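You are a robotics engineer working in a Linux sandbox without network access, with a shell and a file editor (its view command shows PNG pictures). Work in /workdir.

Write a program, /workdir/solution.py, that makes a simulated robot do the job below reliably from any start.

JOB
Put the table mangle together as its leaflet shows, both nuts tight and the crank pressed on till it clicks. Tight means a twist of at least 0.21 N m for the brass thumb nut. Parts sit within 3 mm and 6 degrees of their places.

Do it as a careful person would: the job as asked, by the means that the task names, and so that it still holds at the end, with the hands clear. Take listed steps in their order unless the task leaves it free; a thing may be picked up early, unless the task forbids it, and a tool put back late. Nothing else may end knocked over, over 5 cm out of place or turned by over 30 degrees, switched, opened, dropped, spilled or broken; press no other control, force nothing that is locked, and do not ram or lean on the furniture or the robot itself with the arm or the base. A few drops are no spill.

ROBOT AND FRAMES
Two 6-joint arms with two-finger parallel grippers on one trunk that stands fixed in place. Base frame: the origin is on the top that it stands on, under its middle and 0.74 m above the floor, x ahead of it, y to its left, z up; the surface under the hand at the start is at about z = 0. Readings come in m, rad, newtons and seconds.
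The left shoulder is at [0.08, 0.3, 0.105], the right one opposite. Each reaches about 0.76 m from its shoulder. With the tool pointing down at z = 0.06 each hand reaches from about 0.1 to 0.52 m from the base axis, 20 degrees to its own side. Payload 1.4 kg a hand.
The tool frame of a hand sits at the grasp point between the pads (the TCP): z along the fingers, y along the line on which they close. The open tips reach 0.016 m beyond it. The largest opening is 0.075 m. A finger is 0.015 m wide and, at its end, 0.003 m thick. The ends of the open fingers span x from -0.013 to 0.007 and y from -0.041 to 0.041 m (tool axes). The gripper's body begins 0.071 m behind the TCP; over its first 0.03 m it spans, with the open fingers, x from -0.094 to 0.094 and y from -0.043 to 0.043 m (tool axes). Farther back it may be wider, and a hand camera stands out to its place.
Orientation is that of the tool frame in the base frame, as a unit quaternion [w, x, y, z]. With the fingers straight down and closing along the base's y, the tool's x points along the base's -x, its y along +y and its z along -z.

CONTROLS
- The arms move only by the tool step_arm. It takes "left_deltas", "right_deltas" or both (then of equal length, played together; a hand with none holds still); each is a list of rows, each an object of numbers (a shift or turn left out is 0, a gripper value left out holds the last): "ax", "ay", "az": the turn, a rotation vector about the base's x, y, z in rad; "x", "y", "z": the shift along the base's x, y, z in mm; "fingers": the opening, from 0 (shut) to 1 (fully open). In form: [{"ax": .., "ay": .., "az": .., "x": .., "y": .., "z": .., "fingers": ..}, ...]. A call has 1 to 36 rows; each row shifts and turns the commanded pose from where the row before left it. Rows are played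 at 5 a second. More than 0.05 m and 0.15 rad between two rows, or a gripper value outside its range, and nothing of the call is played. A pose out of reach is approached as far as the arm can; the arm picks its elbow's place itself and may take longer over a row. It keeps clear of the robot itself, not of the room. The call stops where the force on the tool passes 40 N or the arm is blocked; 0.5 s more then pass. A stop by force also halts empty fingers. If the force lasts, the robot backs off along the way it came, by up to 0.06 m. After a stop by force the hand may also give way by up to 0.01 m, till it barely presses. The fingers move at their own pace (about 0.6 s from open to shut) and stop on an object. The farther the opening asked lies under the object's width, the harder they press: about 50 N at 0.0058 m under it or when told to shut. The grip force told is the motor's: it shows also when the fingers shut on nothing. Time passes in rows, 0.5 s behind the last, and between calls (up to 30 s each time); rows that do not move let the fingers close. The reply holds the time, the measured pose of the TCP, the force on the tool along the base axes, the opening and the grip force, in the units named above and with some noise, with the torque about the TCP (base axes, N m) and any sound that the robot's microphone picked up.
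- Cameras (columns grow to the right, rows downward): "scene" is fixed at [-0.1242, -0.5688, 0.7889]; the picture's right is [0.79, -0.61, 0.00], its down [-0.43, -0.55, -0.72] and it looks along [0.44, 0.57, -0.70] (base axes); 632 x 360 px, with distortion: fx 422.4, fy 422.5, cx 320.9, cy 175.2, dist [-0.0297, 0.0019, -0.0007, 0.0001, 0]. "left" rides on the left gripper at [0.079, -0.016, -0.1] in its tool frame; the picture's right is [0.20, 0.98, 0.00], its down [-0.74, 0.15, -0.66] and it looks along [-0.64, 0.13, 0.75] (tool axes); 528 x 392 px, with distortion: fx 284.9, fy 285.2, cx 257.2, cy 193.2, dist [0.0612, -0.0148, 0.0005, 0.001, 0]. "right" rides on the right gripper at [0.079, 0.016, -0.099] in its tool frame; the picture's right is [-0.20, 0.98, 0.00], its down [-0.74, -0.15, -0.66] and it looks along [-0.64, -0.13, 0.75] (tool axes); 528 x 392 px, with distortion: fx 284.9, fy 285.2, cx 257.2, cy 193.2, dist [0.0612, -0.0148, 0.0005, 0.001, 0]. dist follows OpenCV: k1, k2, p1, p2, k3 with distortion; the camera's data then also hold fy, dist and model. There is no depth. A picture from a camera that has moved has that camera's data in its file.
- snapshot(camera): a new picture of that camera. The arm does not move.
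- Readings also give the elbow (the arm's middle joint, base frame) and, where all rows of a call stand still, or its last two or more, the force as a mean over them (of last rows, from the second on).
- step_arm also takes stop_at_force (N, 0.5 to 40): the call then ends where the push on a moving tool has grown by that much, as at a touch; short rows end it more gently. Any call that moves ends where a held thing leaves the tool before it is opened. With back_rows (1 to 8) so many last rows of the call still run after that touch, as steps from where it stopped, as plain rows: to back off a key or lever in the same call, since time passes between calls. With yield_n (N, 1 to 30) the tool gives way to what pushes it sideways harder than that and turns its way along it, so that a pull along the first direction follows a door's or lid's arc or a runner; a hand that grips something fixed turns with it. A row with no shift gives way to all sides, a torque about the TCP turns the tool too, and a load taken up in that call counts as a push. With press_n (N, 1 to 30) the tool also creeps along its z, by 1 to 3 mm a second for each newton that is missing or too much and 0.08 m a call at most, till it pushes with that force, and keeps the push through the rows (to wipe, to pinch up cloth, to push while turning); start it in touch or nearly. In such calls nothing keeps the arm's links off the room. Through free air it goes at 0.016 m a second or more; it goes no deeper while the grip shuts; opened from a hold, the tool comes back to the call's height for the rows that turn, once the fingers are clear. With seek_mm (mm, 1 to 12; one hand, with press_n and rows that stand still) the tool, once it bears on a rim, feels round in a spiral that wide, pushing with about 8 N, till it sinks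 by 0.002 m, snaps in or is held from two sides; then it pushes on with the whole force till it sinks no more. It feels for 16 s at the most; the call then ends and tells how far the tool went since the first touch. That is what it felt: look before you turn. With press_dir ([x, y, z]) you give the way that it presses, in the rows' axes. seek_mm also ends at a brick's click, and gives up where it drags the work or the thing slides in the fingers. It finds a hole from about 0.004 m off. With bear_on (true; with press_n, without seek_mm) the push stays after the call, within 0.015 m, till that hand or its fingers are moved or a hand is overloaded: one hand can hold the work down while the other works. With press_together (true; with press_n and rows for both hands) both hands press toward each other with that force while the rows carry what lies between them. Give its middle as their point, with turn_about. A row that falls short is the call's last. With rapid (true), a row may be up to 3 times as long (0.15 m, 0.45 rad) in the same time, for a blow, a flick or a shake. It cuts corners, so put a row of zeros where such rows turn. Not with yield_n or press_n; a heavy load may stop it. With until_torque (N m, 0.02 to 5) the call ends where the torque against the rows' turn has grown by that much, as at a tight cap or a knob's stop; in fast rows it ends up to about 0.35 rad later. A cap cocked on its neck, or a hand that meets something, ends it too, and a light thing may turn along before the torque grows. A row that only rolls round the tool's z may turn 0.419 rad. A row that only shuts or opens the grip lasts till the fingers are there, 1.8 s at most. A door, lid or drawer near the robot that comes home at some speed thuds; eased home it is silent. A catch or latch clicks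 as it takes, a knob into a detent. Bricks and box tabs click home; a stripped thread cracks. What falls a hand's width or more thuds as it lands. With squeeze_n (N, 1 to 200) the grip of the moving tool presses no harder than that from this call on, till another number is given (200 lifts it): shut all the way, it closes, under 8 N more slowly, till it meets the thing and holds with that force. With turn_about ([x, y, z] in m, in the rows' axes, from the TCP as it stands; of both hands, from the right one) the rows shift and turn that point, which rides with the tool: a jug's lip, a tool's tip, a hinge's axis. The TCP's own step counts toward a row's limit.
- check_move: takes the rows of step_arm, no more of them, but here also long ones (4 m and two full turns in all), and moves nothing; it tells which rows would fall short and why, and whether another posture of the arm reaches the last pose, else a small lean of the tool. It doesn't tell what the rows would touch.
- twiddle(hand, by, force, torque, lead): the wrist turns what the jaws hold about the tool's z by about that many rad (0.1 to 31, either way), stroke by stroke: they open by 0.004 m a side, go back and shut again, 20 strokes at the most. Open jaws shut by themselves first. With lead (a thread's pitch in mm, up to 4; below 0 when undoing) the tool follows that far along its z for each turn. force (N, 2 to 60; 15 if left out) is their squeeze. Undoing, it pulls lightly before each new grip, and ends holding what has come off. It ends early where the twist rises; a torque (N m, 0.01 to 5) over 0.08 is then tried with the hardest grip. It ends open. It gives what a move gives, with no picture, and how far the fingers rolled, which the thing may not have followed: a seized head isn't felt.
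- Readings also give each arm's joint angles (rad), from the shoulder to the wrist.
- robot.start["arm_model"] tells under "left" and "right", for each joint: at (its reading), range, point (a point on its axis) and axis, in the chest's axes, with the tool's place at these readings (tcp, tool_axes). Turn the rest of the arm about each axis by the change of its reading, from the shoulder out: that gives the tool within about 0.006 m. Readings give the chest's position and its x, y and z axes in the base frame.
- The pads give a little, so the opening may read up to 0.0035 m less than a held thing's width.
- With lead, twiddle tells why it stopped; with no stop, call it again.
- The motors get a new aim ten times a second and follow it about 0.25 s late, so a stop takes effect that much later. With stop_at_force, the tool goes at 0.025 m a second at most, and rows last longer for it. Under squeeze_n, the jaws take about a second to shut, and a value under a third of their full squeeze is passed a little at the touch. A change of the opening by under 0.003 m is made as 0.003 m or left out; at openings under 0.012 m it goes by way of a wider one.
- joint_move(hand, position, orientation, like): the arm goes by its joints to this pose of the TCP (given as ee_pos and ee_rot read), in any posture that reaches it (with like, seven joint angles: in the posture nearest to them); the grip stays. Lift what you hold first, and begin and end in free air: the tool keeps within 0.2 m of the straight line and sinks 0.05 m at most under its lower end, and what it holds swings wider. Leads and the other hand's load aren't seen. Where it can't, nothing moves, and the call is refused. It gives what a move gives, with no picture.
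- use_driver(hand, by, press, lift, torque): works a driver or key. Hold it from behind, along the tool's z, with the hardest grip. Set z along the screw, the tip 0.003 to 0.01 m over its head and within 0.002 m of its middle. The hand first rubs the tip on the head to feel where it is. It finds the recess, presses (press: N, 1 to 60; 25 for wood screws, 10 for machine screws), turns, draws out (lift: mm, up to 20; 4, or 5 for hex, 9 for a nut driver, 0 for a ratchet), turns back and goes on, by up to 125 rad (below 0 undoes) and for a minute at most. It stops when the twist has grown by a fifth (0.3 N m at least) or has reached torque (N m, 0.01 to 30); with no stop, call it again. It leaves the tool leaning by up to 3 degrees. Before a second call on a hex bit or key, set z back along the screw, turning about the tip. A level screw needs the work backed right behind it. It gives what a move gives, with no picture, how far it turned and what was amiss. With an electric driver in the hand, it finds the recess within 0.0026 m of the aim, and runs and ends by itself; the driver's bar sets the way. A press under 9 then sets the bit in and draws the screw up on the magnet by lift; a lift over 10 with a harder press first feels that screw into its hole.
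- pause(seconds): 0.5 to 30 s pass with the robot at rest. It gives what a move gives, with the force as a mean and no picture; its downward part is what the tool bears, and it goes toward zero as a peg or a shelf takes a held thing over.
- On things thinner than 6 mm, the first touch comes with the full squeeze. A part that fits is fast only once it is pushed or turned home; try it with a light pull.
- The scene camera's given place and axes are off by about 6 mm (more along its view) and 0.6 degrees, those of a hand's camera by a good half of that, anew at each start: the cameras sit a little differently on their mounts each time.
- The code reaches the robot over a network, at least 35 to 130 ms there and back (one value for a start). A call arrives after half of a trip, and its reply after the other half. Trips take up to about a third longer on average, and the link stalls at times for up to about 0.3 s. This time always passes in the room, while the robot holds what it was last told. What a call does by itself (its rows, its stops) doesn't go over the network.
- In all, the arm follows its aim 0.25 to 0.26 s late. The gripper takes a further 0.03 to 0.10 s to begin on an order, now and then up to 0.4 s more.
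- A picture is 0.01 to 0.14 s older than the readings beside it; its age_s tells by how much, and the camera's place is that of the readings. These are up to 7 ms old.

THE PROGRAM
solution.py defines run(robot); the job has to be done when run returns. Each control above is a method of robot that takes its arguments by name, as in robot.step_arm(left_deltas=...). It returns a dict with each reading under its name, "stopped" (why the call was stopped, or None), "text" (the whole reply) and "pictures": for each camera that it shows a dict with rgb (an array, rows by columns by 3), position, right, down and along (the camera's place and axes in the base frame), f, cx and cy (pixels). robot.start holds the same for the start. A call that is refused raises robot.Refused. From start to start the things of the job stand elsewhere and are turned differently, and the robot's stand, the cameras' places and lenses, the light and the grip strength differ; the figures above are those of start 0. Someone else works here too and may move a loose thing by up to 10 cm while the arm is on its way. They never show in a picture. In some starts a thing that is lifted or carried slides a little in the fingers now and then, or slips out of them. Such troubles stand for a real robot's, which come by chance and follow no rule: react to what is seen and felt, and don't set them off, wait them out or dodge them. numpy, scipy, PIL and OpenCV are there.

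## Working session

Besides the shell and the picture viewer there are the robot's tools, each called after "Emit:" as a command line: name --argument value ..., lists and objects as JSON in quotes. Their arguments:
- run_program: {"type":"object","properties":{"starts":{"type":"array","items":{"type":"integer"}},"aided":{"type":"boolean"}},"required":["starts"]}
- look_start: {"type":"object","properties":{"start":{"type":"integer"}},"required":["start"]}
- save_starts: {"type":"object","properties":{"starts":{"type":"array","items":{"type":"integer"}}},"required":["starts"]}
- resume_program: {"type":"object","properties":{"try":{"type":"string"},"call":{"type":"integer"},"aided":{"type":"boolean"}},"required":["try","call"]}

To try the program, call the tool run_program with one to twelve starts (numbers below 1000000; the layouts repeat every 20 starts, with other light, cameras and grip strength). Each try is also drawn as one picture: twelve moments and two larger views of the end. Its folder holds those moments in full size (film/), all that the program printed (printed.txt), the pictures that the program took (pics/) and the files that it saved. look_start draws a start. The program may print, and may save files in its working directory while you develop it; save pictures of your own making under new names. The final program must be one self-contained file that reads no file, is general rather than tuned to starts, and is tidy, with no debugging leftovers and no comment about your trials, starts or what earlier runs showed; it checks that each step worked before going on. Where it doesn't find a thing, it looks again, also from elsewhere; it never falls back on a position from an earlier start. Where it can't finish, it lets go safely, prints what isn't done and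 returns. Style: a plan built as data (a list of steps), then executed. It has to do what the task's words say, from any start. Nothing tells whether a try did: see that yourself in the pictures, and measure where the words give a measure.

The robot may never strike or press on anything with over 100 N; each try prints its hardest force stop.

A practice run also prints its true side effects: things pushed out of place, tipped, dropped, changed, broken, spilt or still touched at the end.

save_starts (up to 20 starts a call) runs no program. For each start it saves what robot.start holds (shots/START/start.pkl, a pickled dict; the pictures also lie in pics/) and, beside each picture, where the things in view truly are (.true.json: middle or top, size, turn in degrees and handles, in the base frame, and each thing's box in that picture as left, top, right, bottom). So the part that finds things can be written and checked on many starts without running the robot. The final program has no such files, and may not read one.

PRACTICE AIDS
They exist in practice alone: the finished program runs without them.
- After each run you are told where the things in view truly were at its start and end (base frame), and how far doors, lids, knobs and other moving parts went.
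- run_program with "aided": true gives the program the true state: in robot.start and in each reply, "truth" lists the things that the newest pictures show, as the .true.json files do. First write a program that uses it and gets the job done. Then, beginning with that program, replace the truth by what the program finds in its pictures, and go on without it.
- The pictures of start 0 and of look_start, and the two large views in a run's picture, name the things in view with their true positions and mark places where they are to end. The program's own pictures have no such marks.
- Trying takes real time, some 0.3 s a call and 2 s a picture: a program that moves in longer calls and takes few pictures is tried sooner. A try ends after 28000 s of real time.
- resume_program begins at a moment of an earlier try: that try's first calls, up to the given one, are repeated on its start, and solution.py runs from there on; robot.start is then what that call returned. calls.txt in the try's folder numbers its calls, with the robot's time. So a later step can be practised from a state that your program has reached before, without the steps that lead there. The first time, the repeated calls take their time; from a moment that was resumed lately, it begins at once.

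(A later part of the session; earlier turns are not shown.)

```bash
cd /workdir; cat src/35_table.py src/60_planning.py
```

```text
# ----------------------------------------------------------------------------
# The table top as a map
# ----------------------------------------------------------------------------

CELL = 10.0


class Ground:
    """Which cells of the table show its bare top in a picture of the whole scene."""

    xs, ys = np.arange(20, 621, CELL), np.arange(-640, 801, CELL)
    cells = np.stack(np.meshgrid(xs, ys, [0.0], indexing="ij"), -1)[:, :, 0]

    def __init__(self, shot):
        seen = apply(inverse(shot.read), self.cells)
        shown = shot.shows(seen)
        colours = np.log(sample(cv2.GaussianBlur(shot.rgb, (0, 0), 0.8), shot.project(seen)) + 8)
        level = colours.mean(-1)
        features = np.dstack([(colours - level[..., None]) / 0.06, level / 0.4])
        some = features[shown][::7]
        usual = some[(cdist(some, some) < 0.7).sum(1).argmax()]
        self.bare = shown & (np.linalg.norm(features - usual, axis=2) < 1.3)
        self.covered = shown & ~self.bare
        self.room = CELL * cv2.distanceTransform(np.pad(self.bare, 1).astype(np.uint8), cv2.DIST_L2, 5)[1:-1, 1:-1]

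    def flat_at(self, points):
        rows, columns = (np.clip(np.round((points[..., k] - line[0]) / CELL).astype(int), 0, len(line) - 1)
                         for k, line in enumerate((self.xs, self.ys)))
        return self.room[rows, columns] > 20

    def spots(self):
        """Points well inside the bare parts, some way apart."""
        order = np.argsort(-np.minimum(self.room, 60), axis=None, kind="stable")[:(self.room > 38).sum()]
        spots = [np.full(3, np.inf)]
        for point in self.cells.reshape(-1, 3)[order]:
            if 110 < point[0] < 540 and cdist([point], spots).min() > 55:
                spots.append(point)
        return np.array(spots)[1:]


def nearness(point, scatter):
    """Weights for the cells that fall off with the distance from a point."""
    return np.exp(-0.5 * ((Ground.cells[..., :2] - point[:2]) ** 2).sum(-1) / scatter ** 2)


# ----------------------------------------------------------------------------
# Free space, routes and viewpoints
# ----------------------------------------------------------------------------

POLE_RADIUS = 75.0
FAR = 40.0
DICE = np.random.default_rng(0)


def box_distance(points, middle, half):
    out = np.abs(points - middle) - half
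    return np.linalg.norm(np.maximum(out, 0), axis=-1) + np.minimum(out.max(-1), 0)


def leeway(arm, joints, gap):
    """How far the hand is from the zones that the robot keeps it out of, and the wrist from the arm's own axis."""
    poses, balls = link_poses(np.eye(4), joints - arm.offsets), hand_balls(arm.name, round(gap))
    balls = balls[(balls[:, 3] > 7) | (np.arange(len(balls)) % 3 == 0)]
    centres = apply(poses[-1], balls[:, :3])
    feet = [box_distance(centres, (0, y, 0), (22, 82, 54)) for y in (0, -600 * SIDE[arm.name])]
    turret = box_distance(centres @ poses[0][:, :3, :3], (10, 0, 116), (37, 15, 28))
    wrist = (poses[4][:, :3, 3] * poses[0][:, :3, 0]).sum(1)
    return np.minimum((np.min([*feet, turret], 0) - balls[:, 3] - 21).min(1), wrist - 22)


def arm_balls(arm, joints, gap, load=None):
    """Centres (for each set of joint angles) and radii of the balls that fill an arm and its load."""
    poses = link_poses(arm.parent.local, joints)
    groups = [(poses[k], balls) for k, balls in LINK_BALLS.items()] + [(poses[-1], hand_balls(arm.name, round(gap)))]
    if load is not None:
        groups.append((poses[-1], np.c_[load, np.full(len(load), 2.0)]))
    return (np.concatenate([apply(pose, balls[:, :3]) for pose, balls in groups], -2),
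            np.concatenate([balls[:, 3] for _, balls in groups]))


class Space:
    """The free space of one arm among placed solids, zones to keep out of and the other arm."""

    def __init__(self, arm, placed, zones, other, other_postures):
        self.arm, self.zones = arm, zones
        points = [apply(pose, solid.surface) for solid, pose in placed]
        self.tree = cKDTree(np.vstack(points + [-1000 * Z]), balanced_tree=False, compact_nodes=False)
        centres, radii = arm_balls(other, np.atleast_2d(other_postures), other.gap)
        picks = (radii > 10) | (np.arange(len(radii)) % 6 == 0)
        bases = [apply(each.parent.local, BASE_BALLS[:, :3]) for each in (arm, other)]
        self.balls = np.vstack([*centres[:, picks], *bases])
        self.radii = np.r_[np.tile(radii[picks] + 20, len(centres)), BASE_BALLS[:, 3] + 5, BASE_BALLS[:, 3] + 14]

    def clearance(self, joints, gap, load=None, floor=0.0):
        """The least room round the arm for each set of joint angles, up to FAR."""
        joints = np.atleast_2d(joints)
        centres, radii = arm_balls(self.arm, joints, gap, load)
        upper = len(LINK_BALLS[1])
        room = np.minimum(centres[..., 2] - floor, np.hypot(centres[..., 0], centres[..., 1]) - POLE_RADIUS)
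        for zone in self.zones:
            room = np.minimum(room, zone.distance(centres))
        for group in (radii < 15, radii >= 15):
            near = self.tree.query(centres[:, group], distance_upper_bound=FAR + radii[group].max())[0]
            room[:, group] = np.minimum(room[:, group], near)
        room = np.minimum(np.minimum((room - radii).min(1), leeway(self.arm, joints, gap)), FAR)
        picks = np.flatnonzero((radii > 10) | (np.arange(len(radii)) % 6 == 0))
        picks = picks[picks >= upper + len(LINK_BALLS[2])]
        outer = centres[:, picks]
        between = cdist(outer.reshape(-1, 3), self.balls).reshape(*outer.shape[:2], len(self.balls)) - self.radii
        own = np.linalg.norm(outer[:, :, None] - centres[:, None, :upper], axis=3) - radii[:upper] - 14
        return np.minimum(room, (np.minimum(between.min(2), own.min(2)) - radii[picks]).min(1))

    def passable(self, a, b, gap, load, margins):
        """Is the straight way between two postures clear? Near an end its own margin will do."""
        span = max(np.abs(b - a) @ LEVER, 1)
        parts = spread(0, 1, 12 / span)
        needed = np.minimum(margins[1], np.minimum(margins[0] + 0.15 * span * parts, margins[2] + 0.15 * span * (1 - parts)))
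        joints = a + np.outer(parts, b - a)
        return all((self.clearance(joints[k::5], gap, load) >= needed[k::5]).all()
                   for k in (2, 0, 4, 1, 3) if k < len(parts))

    def waypoints(self, start, goal, scatter):
        """Random postures round two ends and between them, mostly higher up."""
        parts = np.clip(DICE.uniform(-0.15, 1.15, (700, 1)), 0, 1)
        lifts = DICE.uniform(0, 0.7, parts.shape) * (0, -0.7, 0, -0.6, 0, 0)
        ways = [start + parts * (goal - start) + lifts + scatter * DICE.normal(size=(len(parts), 6)) * (0.5, 1, 1, 1, 1, 1)]
        for tool in link_poses(self.arm.parent.local, np.array([start, goal]))[-1]:
            steps = [30 * Z, 60 * Z, 100 * Z, *DICE.normal(40 * Z, 45, (50, 3))]
            ways.append(self.arm.solve(np.array([shift(*step) @ tool for step in steps])))
        ways = np.vstack(ways)
        return ways[self.arm.room(ways) > 0.04]

    def route(self, start, goal, gap, load, margin):
        """Postures to pass through on a clear way, or None."""
        first, last = np.minimum(self.clearance(np.array([start, goal]), gap, load) - 1, margin)
        if self.passable(start, goal, gap, load, (first, margin, last)):
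            return [goal]
        ways = self.waypoints(start, goal, DICE.uniform(0.2, 0.4))
        rooms = np.concatenate([self.clearance(batch, gap, load) for batch in np.array_split(ways, 8)])
        ways, rooms = np.vstack([start, goal, ways[rooms > margin + 2]]), np.r_[FAR, FAR, rooms[rooms > margin + 2]]

        @lru_cache(maxsize=None)
        def clear(a, b):
            return self.passable(ways[a], ways[b], gap, load, (first if a == 0 else margin, margin, last if b == 1 else margin))

        costs = cdist(ways * LEVER, ways * LEVER, "cityblock") ** 1.6 * (1 + 20 / rooms + 20 / rooms[:, None])
        for _ in range(150):
            before, chain = dijkstra(costs, indices=0, return_predecessors=True)[1], [1]
            while chain[0] > 0:
                chain.insert(0, before[chain[0]])
            if chain[0] < 0:
                break
            blocked = [(a, b) for a, b in zip(chain, chain[1:]) if not clear(a, b)]
            if not blocked:
                for index in range(len(chain) - 2, 0, -1):
                    if clear(chain[index - 1], chain[index + 1]):
                        del chain[index]
                return list(ways[chain[1:]])
            for a, b in blocked:
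                costs[a] *= np.where(np.abs(ways - ways[b]) @ LEVER < 150, 1.5, 1)
                costs[a, b] = 0
        return None


def joint_path(arm, start, postures, pace=1.0):
    """Joint angles row by row through the postures, easing in and out."""
    points = np.array([start, *postures])
    fine = np.vstack([np.linspace(a, b, 40, endpoint=False) for a, b in zip(points, points[1:])] + [points[-1:]])
    tools = link_poses(arm.parent.local, fine)[-1]
    steps = np.array([apart(a, b) for a, b in zip(tools, tools[1:])]) / (36 * pace, 0.11 * pace)
    effort = np.r_[0, np.cumsum(np.maximum(steps.max(1), np.abs(np.diff(fine, axis=0)).max(1) / (0.14 * pace)) + 1e-9)]
    count = int(math.ceil(effort[-1])) + 2
    speeds = np.minimum(1, np.minimum(np.arange(count) + 0.6, np.arange(count)[::-1] + 0.4) / 1.6)
    marks = np.cumsum(speeds) / speeds.sum() * effort[-1]
    return np.stack([np.interp(marks, effort, column) for column in fine.T], 1)


def viewpoints(arm, target, distances):
    """Joint angles from which the camera sees a point just beyond the fingertips, or beside them."""
    rays = [(unit([0, -0.2, 1]), 15), (unit([-0.6, -0.3, 1]), 40), (unit([0.6, -0.3, 1]), 40)]
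    rolls = np.array([turn(Z, roll) @ turn(unit(np.cross(ray, Z)), math.acos(ray[2]))
                      for ray, step in rays for roll in np.arange(0, 360, step) * DEG]) @ inverse(arm.camera.local)
    eyes = np.array([shift(*target) @ turn(Z, bearing) @ turn(Y, (90 + dip) * DEG) @ shift(z=-distance)
                     for bearing in np.arange(0, 360, 15) * DEG for dip in (12, 25, 40, 55, 70) for distance in distances])
    joints = arm.solve(eyes[:, None] @ rolls)
    return joints[(arm.room(joints) > 0.08) & (np.abs(joints[..., 0]) < 2.1)]


@lru_cache(maxsize=None)
def open_sight(hand):
    """On a grid of directions from the camera: which of them pass the open fingers and the palm."""
    flat = np.stack(np.meshgrid(np.arange(-45, 46), np.arange(-33, 34), indexing="ij"), -1).reshape(-1, 2) / 50
    back = inverse(camera_mount(hand))
    depth = cast_all([(fingers_solid(FULL_GAP), back), (OWN_PALM, back)], unit(np.c_[flat, np.ones(len(flat))]))[0]
    passing = np.isinf(depth).reshape(91, 67).astype(np.uint8)
    return cv2.erode(passing, np.ones((7, 7)), borderType=cv2.BORDER_CONSTANT, borderValue=0).astype(bool)


def unhidden(hand, seen):
    """Which points, in the camera's frame, show well inside the picture and beside the fingers."""
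    cells = np.clip(np.round(50 * seen[..., :2] / np.maximum(seen[..., 2:], 1)) + (45, 33), 0, (90, 66)).astype(int)
    return open_sight(hand)[cells[..., 0], cells[..., 1]] & (seen[..., 2] > 40)


def sharpness(doubt, marks, eyes, shown):
    """How well a body's marks would be known after seeing those that show from each eye, on a log scale."""
    slopes = np.array([np.c_[np.eye(3), np.cross(np.eye(3), mark).T] for mark in marks])
    squares = slopes.swapaxes(1, 2) @ slopes
    rays = marks - eyes[:, None]
    weights = shown / (0.2 + (0.005 * np.linalg.norm(rays, axis=2)) ** 2) / 2
    along = np.einsum("mna,nai->mni", unit(rays), slopes)
    information = np.einsum("mn,nij->mij", weights, squares) - (along * weights[..., None]).swapaxes(1, 2) @ along
    left = np.linalg.inv(np.eye(6) + doubt @ information) @ doubt
    return -0.5 * np.log(np.einsum("mij,ji->m", left, squares.mean(0)))
```

```bash
cd /workdir; cat src/70_robot.py
```

```text
# ----------------------------------------------------------------------------
# Moving and looking
# ----------------------------------------------------------------------------

PARKED = {hand: np.array([0.95 * side, -0.45, 1.0, 1.35, 0, 0]) for hand, side in SIDE.items()}
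GOOD_FIT, FRAME_FIT, REST_FIT = 0.3, 0.42, 0.38
CLUTTER = 60.0


class Blocked(Trouble):
    """There is no clear way, and nothing has moved."""


class Dropped(Trouble):
    """The part has left the fingers."""


class Station:
    """The robot, and all that is known of the table before it."""

    def __init__(self, robot, kinds):
        self.robot, self.belief = robot, Belief()
        self.arms = {hand: Arm(hand, self.belief, robot.start) for hand in SIDE}
        self.frame, *self.parts = [self.belief.add(Part(kind), np.zeros(6)) for kind in (FRAMES, *kinds)]
        self.things, self.zones, self.clicks, self.attempt = [], [], 0, 0

    def other(self, arm):
        return self.arms["left" if arm.name == "right" else "right"]

    def space(self, arm, without=(), parked=False, coming=()):
        """An arm's free space with the other one parked, or as it is and in the postures to come."""
        other = self.other(arm)
        placed = [(thing.solid, thing.placed()) for thing in self.things if thing is not arm.load and thing not in without]
        return Space(arm, placed, self.zones, other, PARKED[other.name] if parked else [other.joints, *coming])

    def call(self, control, **arguments):
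        reply = getattr(self.robot, control)(**arguments)
        for arm in self.arms.values():
            arm.read(reply)
        self.clicks += "click" in reply["text"] or "snap" in reply["text"]
        return reply

    def play(self, arm, path, fingers=None, free=True, leads=0.0, **options):
        """Go along a path of joint angles; `free` tells that nothing is touched on the way."""
        path = np.atleast_2d(path)
        if (arm.room(path) < -0.35).any():
            raise Trouble("a pose is out of the arm's reach")
        start = arm.joints
        for first in range(0, len(path), 36):
            piece, piece_leads = path[first:first + 36], np.broadcast_to(leads, path.shape)[first:first + 36]
            rows = arm.rows(piece, fingers, piece_leads)
            if len(piece) > 1:
                arm.link = piece[-2] - arm.offsets
            try:
                reply = self.call("step_arm", **{arm.name + "_deltas": rows}, **options)
            except self.robot.Refused as refusal:
                self.call("pause", seconds=0.5)
                arm.lose_aim()
                raise Trouble(str(refusal)) from None
            if reply["stopped"]:
                arm.aim = link_poses(arm_base(arm.name), arm.motor_joints)[-1]
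                raise (Dropped if "left the tool" in reply["stopped"] else Trouble)(reply["stopped"])
            if "out of reach" in reply["text"]:
                arm.lose_aim()
                free = False
        arm.travelled(np.abs(np.diff([start, *path], axis=0)).sum(0).max())
        moved = np.abs(path - start).max(0) * LEVER > 0.2
        if free and moved.any():
            arm.learn_drive(moved)

    def straight(self, arm, tool, step=8.0, **options):
        """Move the tool along a straight line, by so many mm a row."""
        start = arm.placed()
        distance, angle = apart(start, tool)
        count = int(max(distance, 250 * angle) / step) + 1
        self.play(arm, arm.solve(np.array([blend(start, tool, (k + 1) / count) for k in range(count)])), **options)

    def settle(self, arm, tool, tolerance=0.6, tries=5, loose=Z):
        """Correct what friction leaves of a move, mainly across the loose way; tells how far off the tool still is."""
        for attempt in range(tries + 1):
            error = (arm.placed() - tool)[:3, 3]
            off = math.hypot(np.linalg.norm(error - 0.65 * (error @ loose) * loose), 40 * apart(arm.placed(), tool)[1])
            if off < tolerance or attempt == tries:
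                return off
            self.straight(arm, tool)

    def travel(self, arm, joints, fingers=None, space=None):
        """Go through free air to a posture, with the fingers narrowed before or widened after."""
        if fingers is not None and fingers < arm.gap - 3:
            self.set_fingers(arm, fingers)
        space, load = space or self.space(arm), arm.burden
        route = next(filter(None, (space.route(arm.joints, joints, arm.gap, load, margin) for margin in (16, 8, 4))), None)
        if route is None:
            raise Blocked("no clear way")
        self.play(arm, joint_path(arm, arm.joints, route, 1.0 if load is None else 0.6))
        tool = link_poses(arm.parent.local, joints)[-1]
        if self.settle(arm, tool, 2.5, 2) > (6 if arm.room(joints) > 0.03 else 10):
            arm.lose_aim()
        if self.settle(arm, tool, 6, 2) > 12:
            raise Trouble("the arm did not get where it was sent")
        if fingers is not None and fingers > arm.gap + 3:
            self.set_fingers(arm, fingers)

    def park(self, arm):
        if np.abs(arm.joints - PARKED[arm.name]).max() > 0.15:
            self.travel(arm, PARKED[arm.name])

    def set_fingers(self, arm, gap, **options):
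        """Open or shut the fingers, and give them more time if they have neither got there nor met anything."""
        gap = float(np.clip(gap, 0, FULL_GAP))
        reply = self.call("step_arm", **{arm.name + "_deltas": [{"fingers": gap / FULL_GAP}, {}]}, **options)
        if abs(arm.gap - gap) > 3 and reply[arm.name + "_grip_force"] < 4:
            self.call("pause", seconds=0.8)

    def snapshot(self, arm):
        picture = self.robot.snapshot(camera=arm.name)["pictures"][arm.name]
        arm.gains.append(whitening(picture))
        shot = Shot(picture, np.median(arm.gains, 0))
        arm.follow(solve_joints(arm_base(arm.name), shot.read @ inverse(camera_mount(arm.name))))
        return shot

    def in_sight(self, arm, without=None):
        """The solids that can hide something from an arm's camera, with their poses in it."""
        back, other = inverse(arm.camera.placed()), self.other(arm)
        solids = [(body.solid, body) for body in (arm, other, *self.things) if body is not without]
        return [(solid, back @ body.placed()) for solid, body in (*solids, (OWN_PALM, arm), (WRIST, other))]

    def suppose(self, part, parent, pose, sigma):
        self.belief.assume(part, parent, pose)
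        self.belief.widen(part, part.wobble(sigma))

    def measure(self, arm, shot, body):
        """Fit a body to a picture and, if it is there, learn from that. Tells whether it was."""
        pose, slope = relative(arm.camera, body), self.belief.slope(arm.camera, body)
        extents, spans, rough = body.solid.extents, body.solid.spans, 0.2 if body is self.frame or body is arm else 0.6
        line = pose[:3, :3].T @ apply(pose, body.solid.marks.mean(0))
        noise = np.diag(np.square([0.2] * 3 + list(rough * 1.3 / spans)))
        noise[:3, :3] += np.outer(line, line) * (rough / np.median(extents)) ** 2
        prior = slope @ self.belief.covariance @ slope.T + noise + np.diag(np.square([0.4] * 3 + list(0.4 / spans)))
        least, fair = (FRAME_FIT, 0.48) if body is self.frame else (GOOD_FIT, 0.58)
        others = self.in_sight(arm, body)
        fit = best_fit(shot, body.solid, pose, prior, others, least + 0.1)
        if body is not arm and fit.support < fair and fit.count >= FEW_EDGES:
            wide = best_fit(shot, body.solid, pose, prior + body.straying(), others, fair + 0.1)
            if wide.support > max(fit.support + 0.15, 0.5) and wide.support * wide.count > max(20, 1.25 * fit.support * fit.count):
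                fit, prior = wide, prior + body.straying()
                self.belief.widen(body, body.straying())
                self.strayed(body, wide)
        self.noted(arm, shot, body, pose, fit)
        if fit.support < least or fit.count < FEW_EDGES:
            return False
        soften = np.linalg.inv(np.eye(6) + 0.5 * fit.information @ noise)
        evidence = (fit.information + np.linalg.inv(prior)) @ fit.values
        self.belief.learn(slope, 0.5 * soften @ fit.information, 0.5 * soften @ evidence)
        return True

    def look(self, arm, *bodies):
        """Take a picture and measure the frame and the bodies in it; tells whether all of these were there."""
        shot = self.snapshot(arm)
        if self.frame not in bodies:
            self.measure(arm, shot, self.frame)
        return all([self.measure(arm, shot, body) for body in bodies])

    def take_view(self, arm, joints, points, worth, hiding, coming=()):
        """Go to the best of some postures for seeing points; worth(rows, eyes, shown) rates some of them."""
        cameras, other = link_poses(arm.parent.local, joints)[-1] @ arm.camera.local, self.other(arm)
        backs = np.linalg.inv(cameras)
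        seen = apply(backs, points)
        shown = unhidden(arm.name, seen)

        def ranked(rows):
            effort = 0.05 * np.abs(joints[rows] - arm.joints).sum(1)
            return rows[np.argsort(effort - worth(rows, cameras[rows, :3, 3], shown[rows]))]

        solids = [(thing.solid, thing.placed()) for thing in (*hiding, other)] + [(WRIST, other.placed())]
        space, order, clear = self.space(arm, coming=coming), ranked(np.arange(len(joints))), []
        for first in range(0, len(order), 80):
            batch = order[first:first + 80]
            clear += list(batch[space.clearance(joints[batch], FULL_GAP, floor=CLUTTER) > 18][:7])
            if len(clear) > 50:
                break
        for k in clear:
            shown[k] &= unblocked([(solid, backs[k] @ pose) for solid, pose in solids], seen[k])
        for k in ranked(np.array(clear, int))[:6]:
            with suppress(Blocked):
                self.travel(arm, joints[k], FULL_GAP, space)
                return True
        return False

    def view(self, arm, body, unlike=(), coming=(), overhead=False):
        """Take the camera to where it learns most about a body, in a posture unlike the given ones."""
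        pose, marks = body.placed(), body.solid.marks
        doubt, middle = self.belief.doubt(None if body is self.frame else self.frame, body), apply(pose, marks.mean(0))
        joints = viewpoints(arm, middle, (160, 210, 270, 340))
        novelty = np.zeros(len(joints))
        if len(unlike):
            novelty = np.linalg.norm((joints[:, None] - unlike) * (1.5, 1, 1, 1, 1, 0.5), axis=2).min(1).clip(0, 1.4)

        def worth(rows, eyes, shown):
            steepness = np.minimum(unit(eyes - middle)[:, 2], 0.8)
            return (2 * sharpness(doubt, marks, apply(inverse(pose), eyes), shown) + 0.8 * novelty[rows]
                    + 2 * shown.mean(1) + 6 * overhead * (steepness + shown.mean(1)))

        hiding = [thing for thing in self.things if thing is not body]
        return self.take_view(arm, joints, apply(pose, marks), worth, hiding, coming)

    def inspect(self, arm, body, unlike=()):
        """Look at a body from a good place; tells whether it was there."""
        return self.view(arm, body, unlike) and self.look(arm, body)

    def calibrate_camera(self, arm):
        """Find how the camera sits on its mount from the fingers in its pictures."""
        for gap in (25, 50, FULL_GAP):
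            self.set_fingers(arm, gap)
            self.measure(arm, self.snapshot(arm), arm)

    def calibrate_arms(self):
        """Find each arm's errors from the frame, seen with the wrist in unlike postures."""
        for arm in self.arms.values():
            self.park(self.other(arm))
            taken, good = [arm.joints], 0
            while good < 5:
                good += self.inspect(arm, self.frame, taken)
                taken.append(arm.joints)
                if len(taken) > 12:
                    raise Trouble("the frame cannot be made out")
```

```bash
cd /workdir; cat src/80_handling.py
```

```text
# ----------------------------------------------------------------------------
# Handling parts
# ----------------------------------------------------------------------------

SLIDING = sigmas((1.5, 0.1, 1.5), (0.2, 2.5, 0.2))
RETREAT = shift(z=-45)
Errand = namedtuple("Errand", "part seat hand index")
PECKS = [(0, 0), (0, 0), (1, 0), (-1, 0), (0, 1), (0, -1), (1, 1), (-1, -1), (1, -1), (-1, 1)]


def seated_doubt(seat):
    return sigmas(0.7 + 2.8 * np.abs(seat.out), (2, 2 + 6 * abs(seat.out[1]), 2))


def sits(part, seat):
    """Is a part as near to its seat as the eye can tell? It cannot be too deep, and a crank may swing."""
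    home = part.kind.nearest(seat.pose, part.local)
    off = apply(part.local, part.kind.middle) - apply(home, part.kind.middle)
    if part.kind is CRANKS:
        return (part.local - home)[:3, 3] @ seat.out < 9 and part.local[1, 1] > math.cos(12 * DEG)
    return off @ seat.out < 3.2 and np.linalg.norm(np.cross(off, seat.out)) < 3.2 and apart(part.local, home)[1] < 6.5 * DEG


class Fitter(Finder):
    """Picks parts up, passes them on and puts them into their seats."""

    def __init__(self, robot, kinds):
        super().__init__(robot, kinds)
        self.errand, self.uneven = None, []

    def pick(self, part, hold):
        arm, grasp, kind = hold.arm, hold.grasp, part.kind
        self.park(self.other(arm))
        self.travel(arm, hold.joints[-1], grasp.width + OPENING)

        def tool(height):
            return shift(z=height) @ kind.nearest(part.placed(), hold.pose) @ grasp.tool

        arm.escape = arm.placed()
        for height in (22, 3, 0):
            seen = self.look(arm, part)
            distance, angle = apart(tool(0), hold.pose @ grasp.tool)
            if (not seen and height > 0) or distance > 10 or angle > 15 * DEG:
                raise Trouble(f"the {part.name} is not where it was")
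            self.straight(arm, tool(height))
        if self.settle(arm, tool(0), 0.7) > 3:
            raise Trouble(f"the fingers do not get round the {part.name}")
        part.in_the_open = False
        part.local = kind.nearest(part.placed(), hold.pose)
        self.grip(arm, part, grasp)
        self.shift_weight(arm, kind.weight)
        self.straight(arm, shift(z=LIFT) @ arm.placed(), 5)
        arm.escape = None
        self.check_load(arm)

    def grip(self, arm, part, grasp):
        """Shut the fingers on a part, which turns and moves into the middle between the pads."""
        self.set_fingers(arm, 0, squeeze_n=part.kind.squeeze)
        if not -4.5 < arm.gap - grasp.width < 2.5:
            self.set_fingers(arm, max(arm.gap + 6, grasp.width + OPENING))
            raise Trouble(f"the fingers did not close on the {part.name} as they should")
        off = as_motion(relative(arm, part) @ grasp.tool) * (1, 0, 1, 0, 1, 0)
        self.suppose(part, arm, motion(off) @ inverse(grasp.tool), sigmas((1.5, 0.25, 1.5), (0.6, 3, 0.6)))
        arm.load, arm.grasp, part.upset = part, grasp, False

    def shift_weight(self, arm, weight):
        """Take a load's weight on or off, without moving the tool."""
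        point, change = apply(arm.load.local, arm.load.kind.middle), weight - arm.weight
        arm.bear(weight, point)
        if abs(change) > 1:
            leads = np.outer(np.linspace(-0.75, 0, 4), arm.lead(arm.joints, change * Z, point))
            self.play(arm, [arm.joints] * 4, free=False, leads=leads)

    def check_load(self, arm):
        if arm.gap < arm.grasp.width - 5:
            raise Dropped(f"the {arm.load.name} has slipped out")
        self.belief.widen(arm.load, arm.load.wobble(SLIDING))
        self.look(arm, arm.load)

    def release(self, arm, parent, pose, sigma, opening=7):
        self.shift_weight(arm, 0)
        part, arm.load = arm.load, None
        self.set_fingers(arm, arm.gap + opening)
        self.suppose(part, parent, pose, sigma)

    def seating(self, hold, seat, distance):
        """The tool's pose that has the held part at a distance from its seat, leaning no more than it must."""
        arm, frame = hold.arm, self.frame.placed()
        chosen, most, onward = seat.attitudes[hold.attitude]
        grip = inverse(frame @ chosen) @ hold.pose
        grip = arm.load.kind.nearest(np.eye(4), grip) @ inverse(arm.load.local)
        ahead = frame @ shift(*distance * seat.out)
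        for pose, cost, _ in seat.attitudes:
            if cost < most and not len(onward):
                joints = arm.solve(ahead @ pose @ grip)
                if arm.room(joints) > 0.025 and self.space(arm).clearance(joints, arm.gap) > 1.5:
                    return ahead @ pose @ grip
        return ahead @ chosen @ grip

    def work_in(self, arm, tool, out):
        """Push the tool toward a pose, circling once if it sticks; tells how far it is still short of it."""
        u, v = across(out)
        self.straight(arm, tool, 2, free=False)
        self.note('work', arm, tool)
        if (arm.placed() - tool)[:3, 3] @ out > 3:
            angles = np.linspace(0, 4 * math.pi, 17)[1:]
            steps = [3.5 * math.sin(angle / 4) * (math.cos(angle) * u + math.sin(angle) * v) for angle in angles]
            self.play(arm, arm.solve(np.array([shift(*step) @ tool for step in steps])), free=False)
            self.note('work', arm, tool)
        return (arm.placed() - tool)[:3, 3] @ out

    def enter(self, hold, seat):
        """Bring the held part into its seat; returns the arms that have it in sight."""
        arm, part, out = hold.arm, hold.arm.load, self.frame.placed()[:3, :3] @ seat.out
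        self.travel(arm, arm.solve(self.seating(hold, seat, seat.hover)))
        arm.escape = arm.placed()
        self.check_load(arm)
        high = min(seat.entry + 12, seat.hover)
        self.straight(arm, self.seating(hold, seat, high))
        self.look(arm, part)
        tools = [self.seating(hold, seat, distance) for distance in spread(seat.release, seat.hover, 35)]
        onward = [shift(*self.frame.placed()[:3, :3] @ step) @ tools[0] for step in seat.attitudes[hold.attitude].onward]
        coming = arm.solve(np.array([*tools, *onward, *(tool @ RETREAT for tool in onward[-1:])]))
        coming = coming[np.isfinite(coming).all(1)]
        watchers = [arm, self.other(arm)] if self.view(self.other(arm), part, coming=coming) else [arm]
        bumps = 0
        for aside in PECKS:
            if arm.room(arm.solve(self.seating(hold, seat, seat.entry))) < 0.01:
                raise Trouble(f"the {part.name} has turned too far in the fingers")
            for distance in (high, seat.entry + 5):
                self.straight(arm, self.seating(hold, seat, distance))
                for watcher in watchers:
                    self.look(watcher, part)
            offset = shift(*seat.play * np.dot(aside, across(out)))
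            above = offset @ self.seating(hold, seat, seat.entry + 3)
            self.straight(arm, above)
            self.settle(arm, above, 0.7, 3, out)
            self.note('above', arm, above)
            if (arm.placed() - above)[:3, 3] @ out > 6:
                bumps += 1
                if bumps > 1:
                    break
                self.belief.widen(part, part.straying())
                continue
            for distance in spread(seat.entry - 6, min(seat.release, seat.entry - 6), 12):
                short = self.work_in(arm, offset @ self.seating(hold, seat, distance), out)
                if short > 3:
                    break
            if distance + short < seat.enough + 1:
                return watchers
            self.belief.widen(part, part.wobble(SLIDING))
        raise Trouble(f"the {part.name} does not go in")

    def let_down(self, arm, seat):
        """Lower a crank that is on its shaft by the handle, which turns between the pads, till it hangs."""
        frame, start = self.frame.placed(), arm.placed()
        angle = as_motion(inverse(seat.pose) @ relative(self.frame, arm.load))[4]
        arc = np.array([apply(frame @ seat.pose @ turn(Y, step), HANDLE) for step in spread(angle, 0, 4 * DEG)])
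        tools = np.array([shift(*step) @ start for step in arc - arc[0] + 2 * frame[:3, 1]])
        self.set_fingers(arm, 0, squeeze_n=6)
        self.play(arm, arm.solve(tools), free=False)
        self.note('down', arm, tools[-1])

    def insert(self, hold, seat):
        """Put the held part into its seat and let go; tells whether it was then seen."""
        arm, part = hold.arm, hold.arm.load
        self.clicks = 0
        watchers = self.enter(hold, seat)
        for watcher in watchers:
            self.look(watcher, part)
        self.save_rel('in', part)
        if len(seat.attitudes[hold.attitude].onward):
            self.let_down(arm, seat)
            away = arm.placed() @ RETREAT
        else:
            away = self.seating(hold, seat, max(seat.hover, seat.release + 30))
            away = away if arm.room(arm.solve(away)) > 0.02 else self.seating(hold, seat, seat.hover)
        self.release(arm, self.frame, part.kind.nearest(seat.pose, relative(self.frame, part)), seated_doubt(seat))
        part.seat = seat
        self.straight(arm, away)
        arm.escape = None
        return any([self.look(watcher, part) for watcher in watchers])

    def confirm(self, part, seen):
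        """Make sure by eye that a part sits in its seat; one that does not counts as loose again."""
        seat, taken, amiss = part.seat, {hand: [] for hand in SIDE}, []
        nearer = self.nearer_arm(apply(self.frame.placed(), seat.pose[:3, 3]) - 0.5 * self.frame.local[:3, 3])
        for arm in (None, nearer, self.other(nearer), nearer, self.other(nearer)):
            if arm is not None:
                self.suppose(part, self.frame, part.kind.nearest(seat.pose, part.local), seated_doubt(seat))
                self.park(self.other(arm))
                seen = self.inspect(arm, part, taken[arm.name])
                taken[arm.name].append(arm.joints)
            self.save_rel('seat %s' % seen, part)
            if seen and sits(part, seat):
                self.suppose(part, self.frame, part.kind.nearest(seat.pose, part.local), sigmas(0.7, 1))
                return
            if seen:
                amiss.append(part.placed())
            if len(amiss) == 3:
                break
        part.seat, part.upset = None, True
        self.suppose(part, None, amiss[-1] if amiss else part.placed(), sigmas(2, 3))
        if not amiss:
            self.miss(part)
        raise Trouble(f"the {part.name} does not sit in its place")

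    def put_down(self, arm, hold):
        part = arm.load

        def tool(height):
            return shift(z=height) @ hold.pose @ inverse(part.local)

        self.travel(arm, arm.solve(tool(LIFT)))
        arm.escape = arm.placed()
        self.check_load(arm)
        self.straight(arm, tool(10))
        self.settle(arm, tool(8), 0.8, 3)
        self.straight(arm, tool(-2), 2, free=False)
        if (arm.placed() - tool(0))[2, 3] > 5.5:
            self.uneven.append(apply(hold.pose, part.kind.middle))
            raise Trouble(f"there is something under the {part.name}")
        self.release(arm, None, hold.pose, sigmas((1.5, 1.5, 0.4), (0.2, 0.2, 2)), 12)
        self.straight(arm, shift(z=LIFT) @ arm.placed())
        arm.escape, part.in_the_open = None, True
        self.look(arm, part)

    def holder(self, part):
        """The number of the arm that holds a part and that of the grasp most like the present one, or None."""
        for hand, arm in enumerate(self.arms.values()):
            if arm.load is part:
                gaps = np.array([apart(tool, inverse(part.local)) for tool in part.kind.tools])
                return hand, int((gaps @ (1, 40)).argmin())
        return None

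    def plan_moves(self, part, seat):
        """The first pair of holds on a part's cheapest way to its seat, and whether that pair gets it there."""
        kind, count, held = part.kind, len(part.kind.grasps), self.holder(part)
        spaces = [self.space(arm, (part,), parked=True) for arm in self.arms.values()]
        grasps = [dict(enumerate(kind.grasps)) for _ in spaces]
        handy = {index: grasp for index, grasp in enumerate(kind.grasps) if part.in_the_open or not grasp.swivels}
        picks = [{} if held else lifting_holds(space, kind, handy, part.placed()) for space in spaces]
        if held:
            picks[held[0]][held[1]] = Hold(0.0, part.parent, None, None, None)
            grasps[held[0]][held[1]] = part.parent.grasp._replace(tool=inverse(part.local))
        places = [seating_holds(space, kind, each, self.frame.placed(), seat) for space, each in zip(spaces, grasps)]
        first, last = (np.concatenate([hold_costs(kind, found) for found in ends]) + part.setbacks.ravel()
                       for ends in (picks, places))
        cost, chain, stops = cheapest_chain(first, [], last)
        if cost > (UNFIT - 1 if kind in ROLLERS else 1.5):
            poses, between = self.resting_places(part, spaces[0])
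            checked = {}
            while True:
                cost, chain, stops = cheapest_chain(first, between, last)
                open_ends = {(stop, link // count) for k, stop in enumerate(stops) for link in chain[k:k + 2]} - set(checked)
                if not open_ends:
                    break
                for stop, hand in open_ends:
                    row = between[stop, hand * count:(hand + 1) * count]
                    likely = {index: grasps[hand][index] for index in np.flatnonzero(row < UNFIT)}
                    checked[stop, hand] = lifting_holds(spaces[hand], kind, likely, poses[stop])
                    row[:] = np.maximum(row, hold_costs(kind, checked[stop, hand]))
        if cost >= UNFIT:
            self.errand = Errand(part, seat, *held) if held else None
            raise Trouble(f"no way to bring the {part.name} to its place")
        hand, index = divmod(chain[0], count)
        self.planned(cost, chain, stops, count, stops and poses, picks[hand][index], places[chain[-1] // count][chain[-1] % count])
        self.errand = Errand(part, seat, hand, index)
        return picks[hand][index], (checked[stops[0], hand] if stops else places[hand])[index], not stops

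    def resting_places(self, part, space):
        """Poses in which a part can be put down to be taken anew, and the rough cost of each grasp there."""
        kind, spots = part.kind, self.free_spots()
        if kind in ROLLERS:
            turned = np.array([pose @ shift(z=-22) for pose in self.cradles() if not self.clashes(kind, pose)]).reshape(-1, 4, 4)
            return turned @ kind.rests[0], np.hstack([rough_costs(arm, kind, kind.rests[0], turned) for arm in self.arms.values()])
        upright = part.parent is None and kind.rests[0][2, :3] @ part.placed()[2, :3] > 0.9
        poses, costs = [], []
        for rest in kind.rests[:1 if upright else 3]:
            turned = np.array([shift(*spot) @ turn(Z, angle) for spot in spots for angle in kind.headings(rest, 22.5)])
            points = apply(turned @ rest, kind.load)
            free = space.tree.query(points + 22 * Z, distance_upper_bound=30)[0].min(1) > 18
            if kind.size > 50:
                free &= (self.ground.flat_at(points) | (turned[:, 2, 3:] > 1)).all(1)
            poses += list(turned[free] @ rest)
            detours = np.linalg.norm(turned[free, :3, 3] - part.middle, axis=1, keepdims=True) / 3000
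            costs.append(detours + np.hstack([rough_costs(arm, kind, rest, turned[free]) for arm in self.arms.values()]))
        return poses, np.vstack(costs)

    def free_spots(self):
        """Points on the bare table, the roller rest and the frame's base where a small thing can stand."""
        spots = [*self.ground.spots(), apply(self.frame.placed(), BASE_TOP * Z)]
        if self.rest in self.things:
            spots += list(apply(self.rest.placed(), [(0, y, 6) for y in (-60, 0, 60)]))
        return [spot for spot in spots if all(np.linalg.norm(spot[:2] - point[:2]) > 30 for point in self.uneven)]

    def bring(self, part, seat):
        """Get a part into a hand that can put it into its seat; returns the hold there."""
        if self.holder(part) is None:
            self.locate(part)
        for _ in range(10):
            pick, place, final = self.plan_moves(part, seat)
            if pick.arm.load is None:
                self.pick(part, pick)
            elif final:
                return place
            else:
                self.put_down(pick.arm, place)
                self.errand = None
        raise Trouble("too many moves")

    def fit(self, kind, seat):
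        """Put a part of a kind into a seat."""
        def fitness(part):
            span = np.linalg.norm(part.middle - apply(self.frame.placed(), seat.pose[:3, 3]))
            return part.seat is not seat, self.holder(part) is None, part.tries // 2, part not in self.things, span

        part = min((part for part in self.parts if part.kind is kind and part.seat in (None, seat)), key=fitness)
        part.tries += 1
        self.confirm(part, part.seat is None and self.insert(self.bring(part, seat), seat))
        self.errand = None

    def recover(self, dropped):
        """After a trouble: take stock of what the hands hold, and back them out into free air."""
        for arm in self.arms.values():
            part = arm.load
            if part is not None and (dropped or arm.gap < arm.grasp.width - 5):
                arm.load = None
                arm.bear(0.0, np.zeros(3))
                self.lose(part)
                self.set_fingers(arm, arm.grasp.width + 6)
            if arm.escape is not None:
                escape, arm.escape = arm.escape, None
                if arm.load is None and arm.gap > 3:
                    self.set_fingers(arm, arm.gap + 5)
                self.straight(arm, escape, free=False)
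            self.unwedge(arm)
        if self.errand is not None:
            part, _, hand, index = self.errand
            gaps = np.array([apart(tool, part.kind.tools[index]) for tool in part.kind.tools])
            part.setbacks[hand] += 0.35 * np.exp(-gaps @ (0.1, 5))
            part.upset |= part.parent is None
            if self.holder(part) and part.setbacks[hand, index] > 0.6:
                self.set_aside(part.parent)

    def unwedge(self, arm):
        """Raise a hand that has no room to move off in."""
        space, raised = self.space(arm), shift(z=25) @ arm.placed()
        if space.clearance(arm.joints, arm.gap, arm.burden) < 2 and arm.room(arm.solve(raised)) > 0.02:
            before, after = space.clearance(np.array([arm.joints, arm.solve(raised)]), arm.gap)
            if after >= min(before, 5):
                self.straight(arm, raised, 4, free=False)

    def lose(self, part):
        """A part has fallen: into its seat if it was right over it, else to somewhere below."""
        pose, seat = relative(self.frame, part), self.errand.seat
        if np.linalg.norm(np.cross((pose - seat.pose)[:3, 3], seat.out)) < 8:
            self.suppose(part, self.frame, part.kind.nearest(seat.pose, pose), seated_doubt(seat))
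            part.seat = seat
        else:
            self.suppose(part, None, part.placed(), sigmas(20, 20))
            self.miss(part)

    def set_aside(self, arm):
        """Put down what a hand holds wherever there is room, if need be from just above."""
        part, (hand, index) = arm.load, self.holder(arm.load)
        space, grasps = self.space(arm), {index: arm.grasp._replace(tool=inverse(part.local))}
        poses, costs = self.resting_places(part, space)
        stops = np.argsort(costs[:, hand * len(part.kind.grasps) + index], kind="stable")
        for height, stop in product((0, 8, 20), [*stops[:25], *DICE.permutation(stops)[:60]]):
            for hold in lifting_holds(space, part.kind, grasps, shift(z=height) @ poses[stop]).values():
                self.put_down(arm, hold)
                part.upset = True
                return
        raise Trouble(f"no room to put the {part.name} down")

    def withdraw(self):
        """Empty the hands and take them away from the work."""
        for arm in self.arms.values():
            if arm.load is not None:
                self.set_aside(arm)
        for arm in self.arms.values():
            with suppress(Blocked):
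                self.park(arm)
        for arm in self.arms.values():
            self.park(arm)
```

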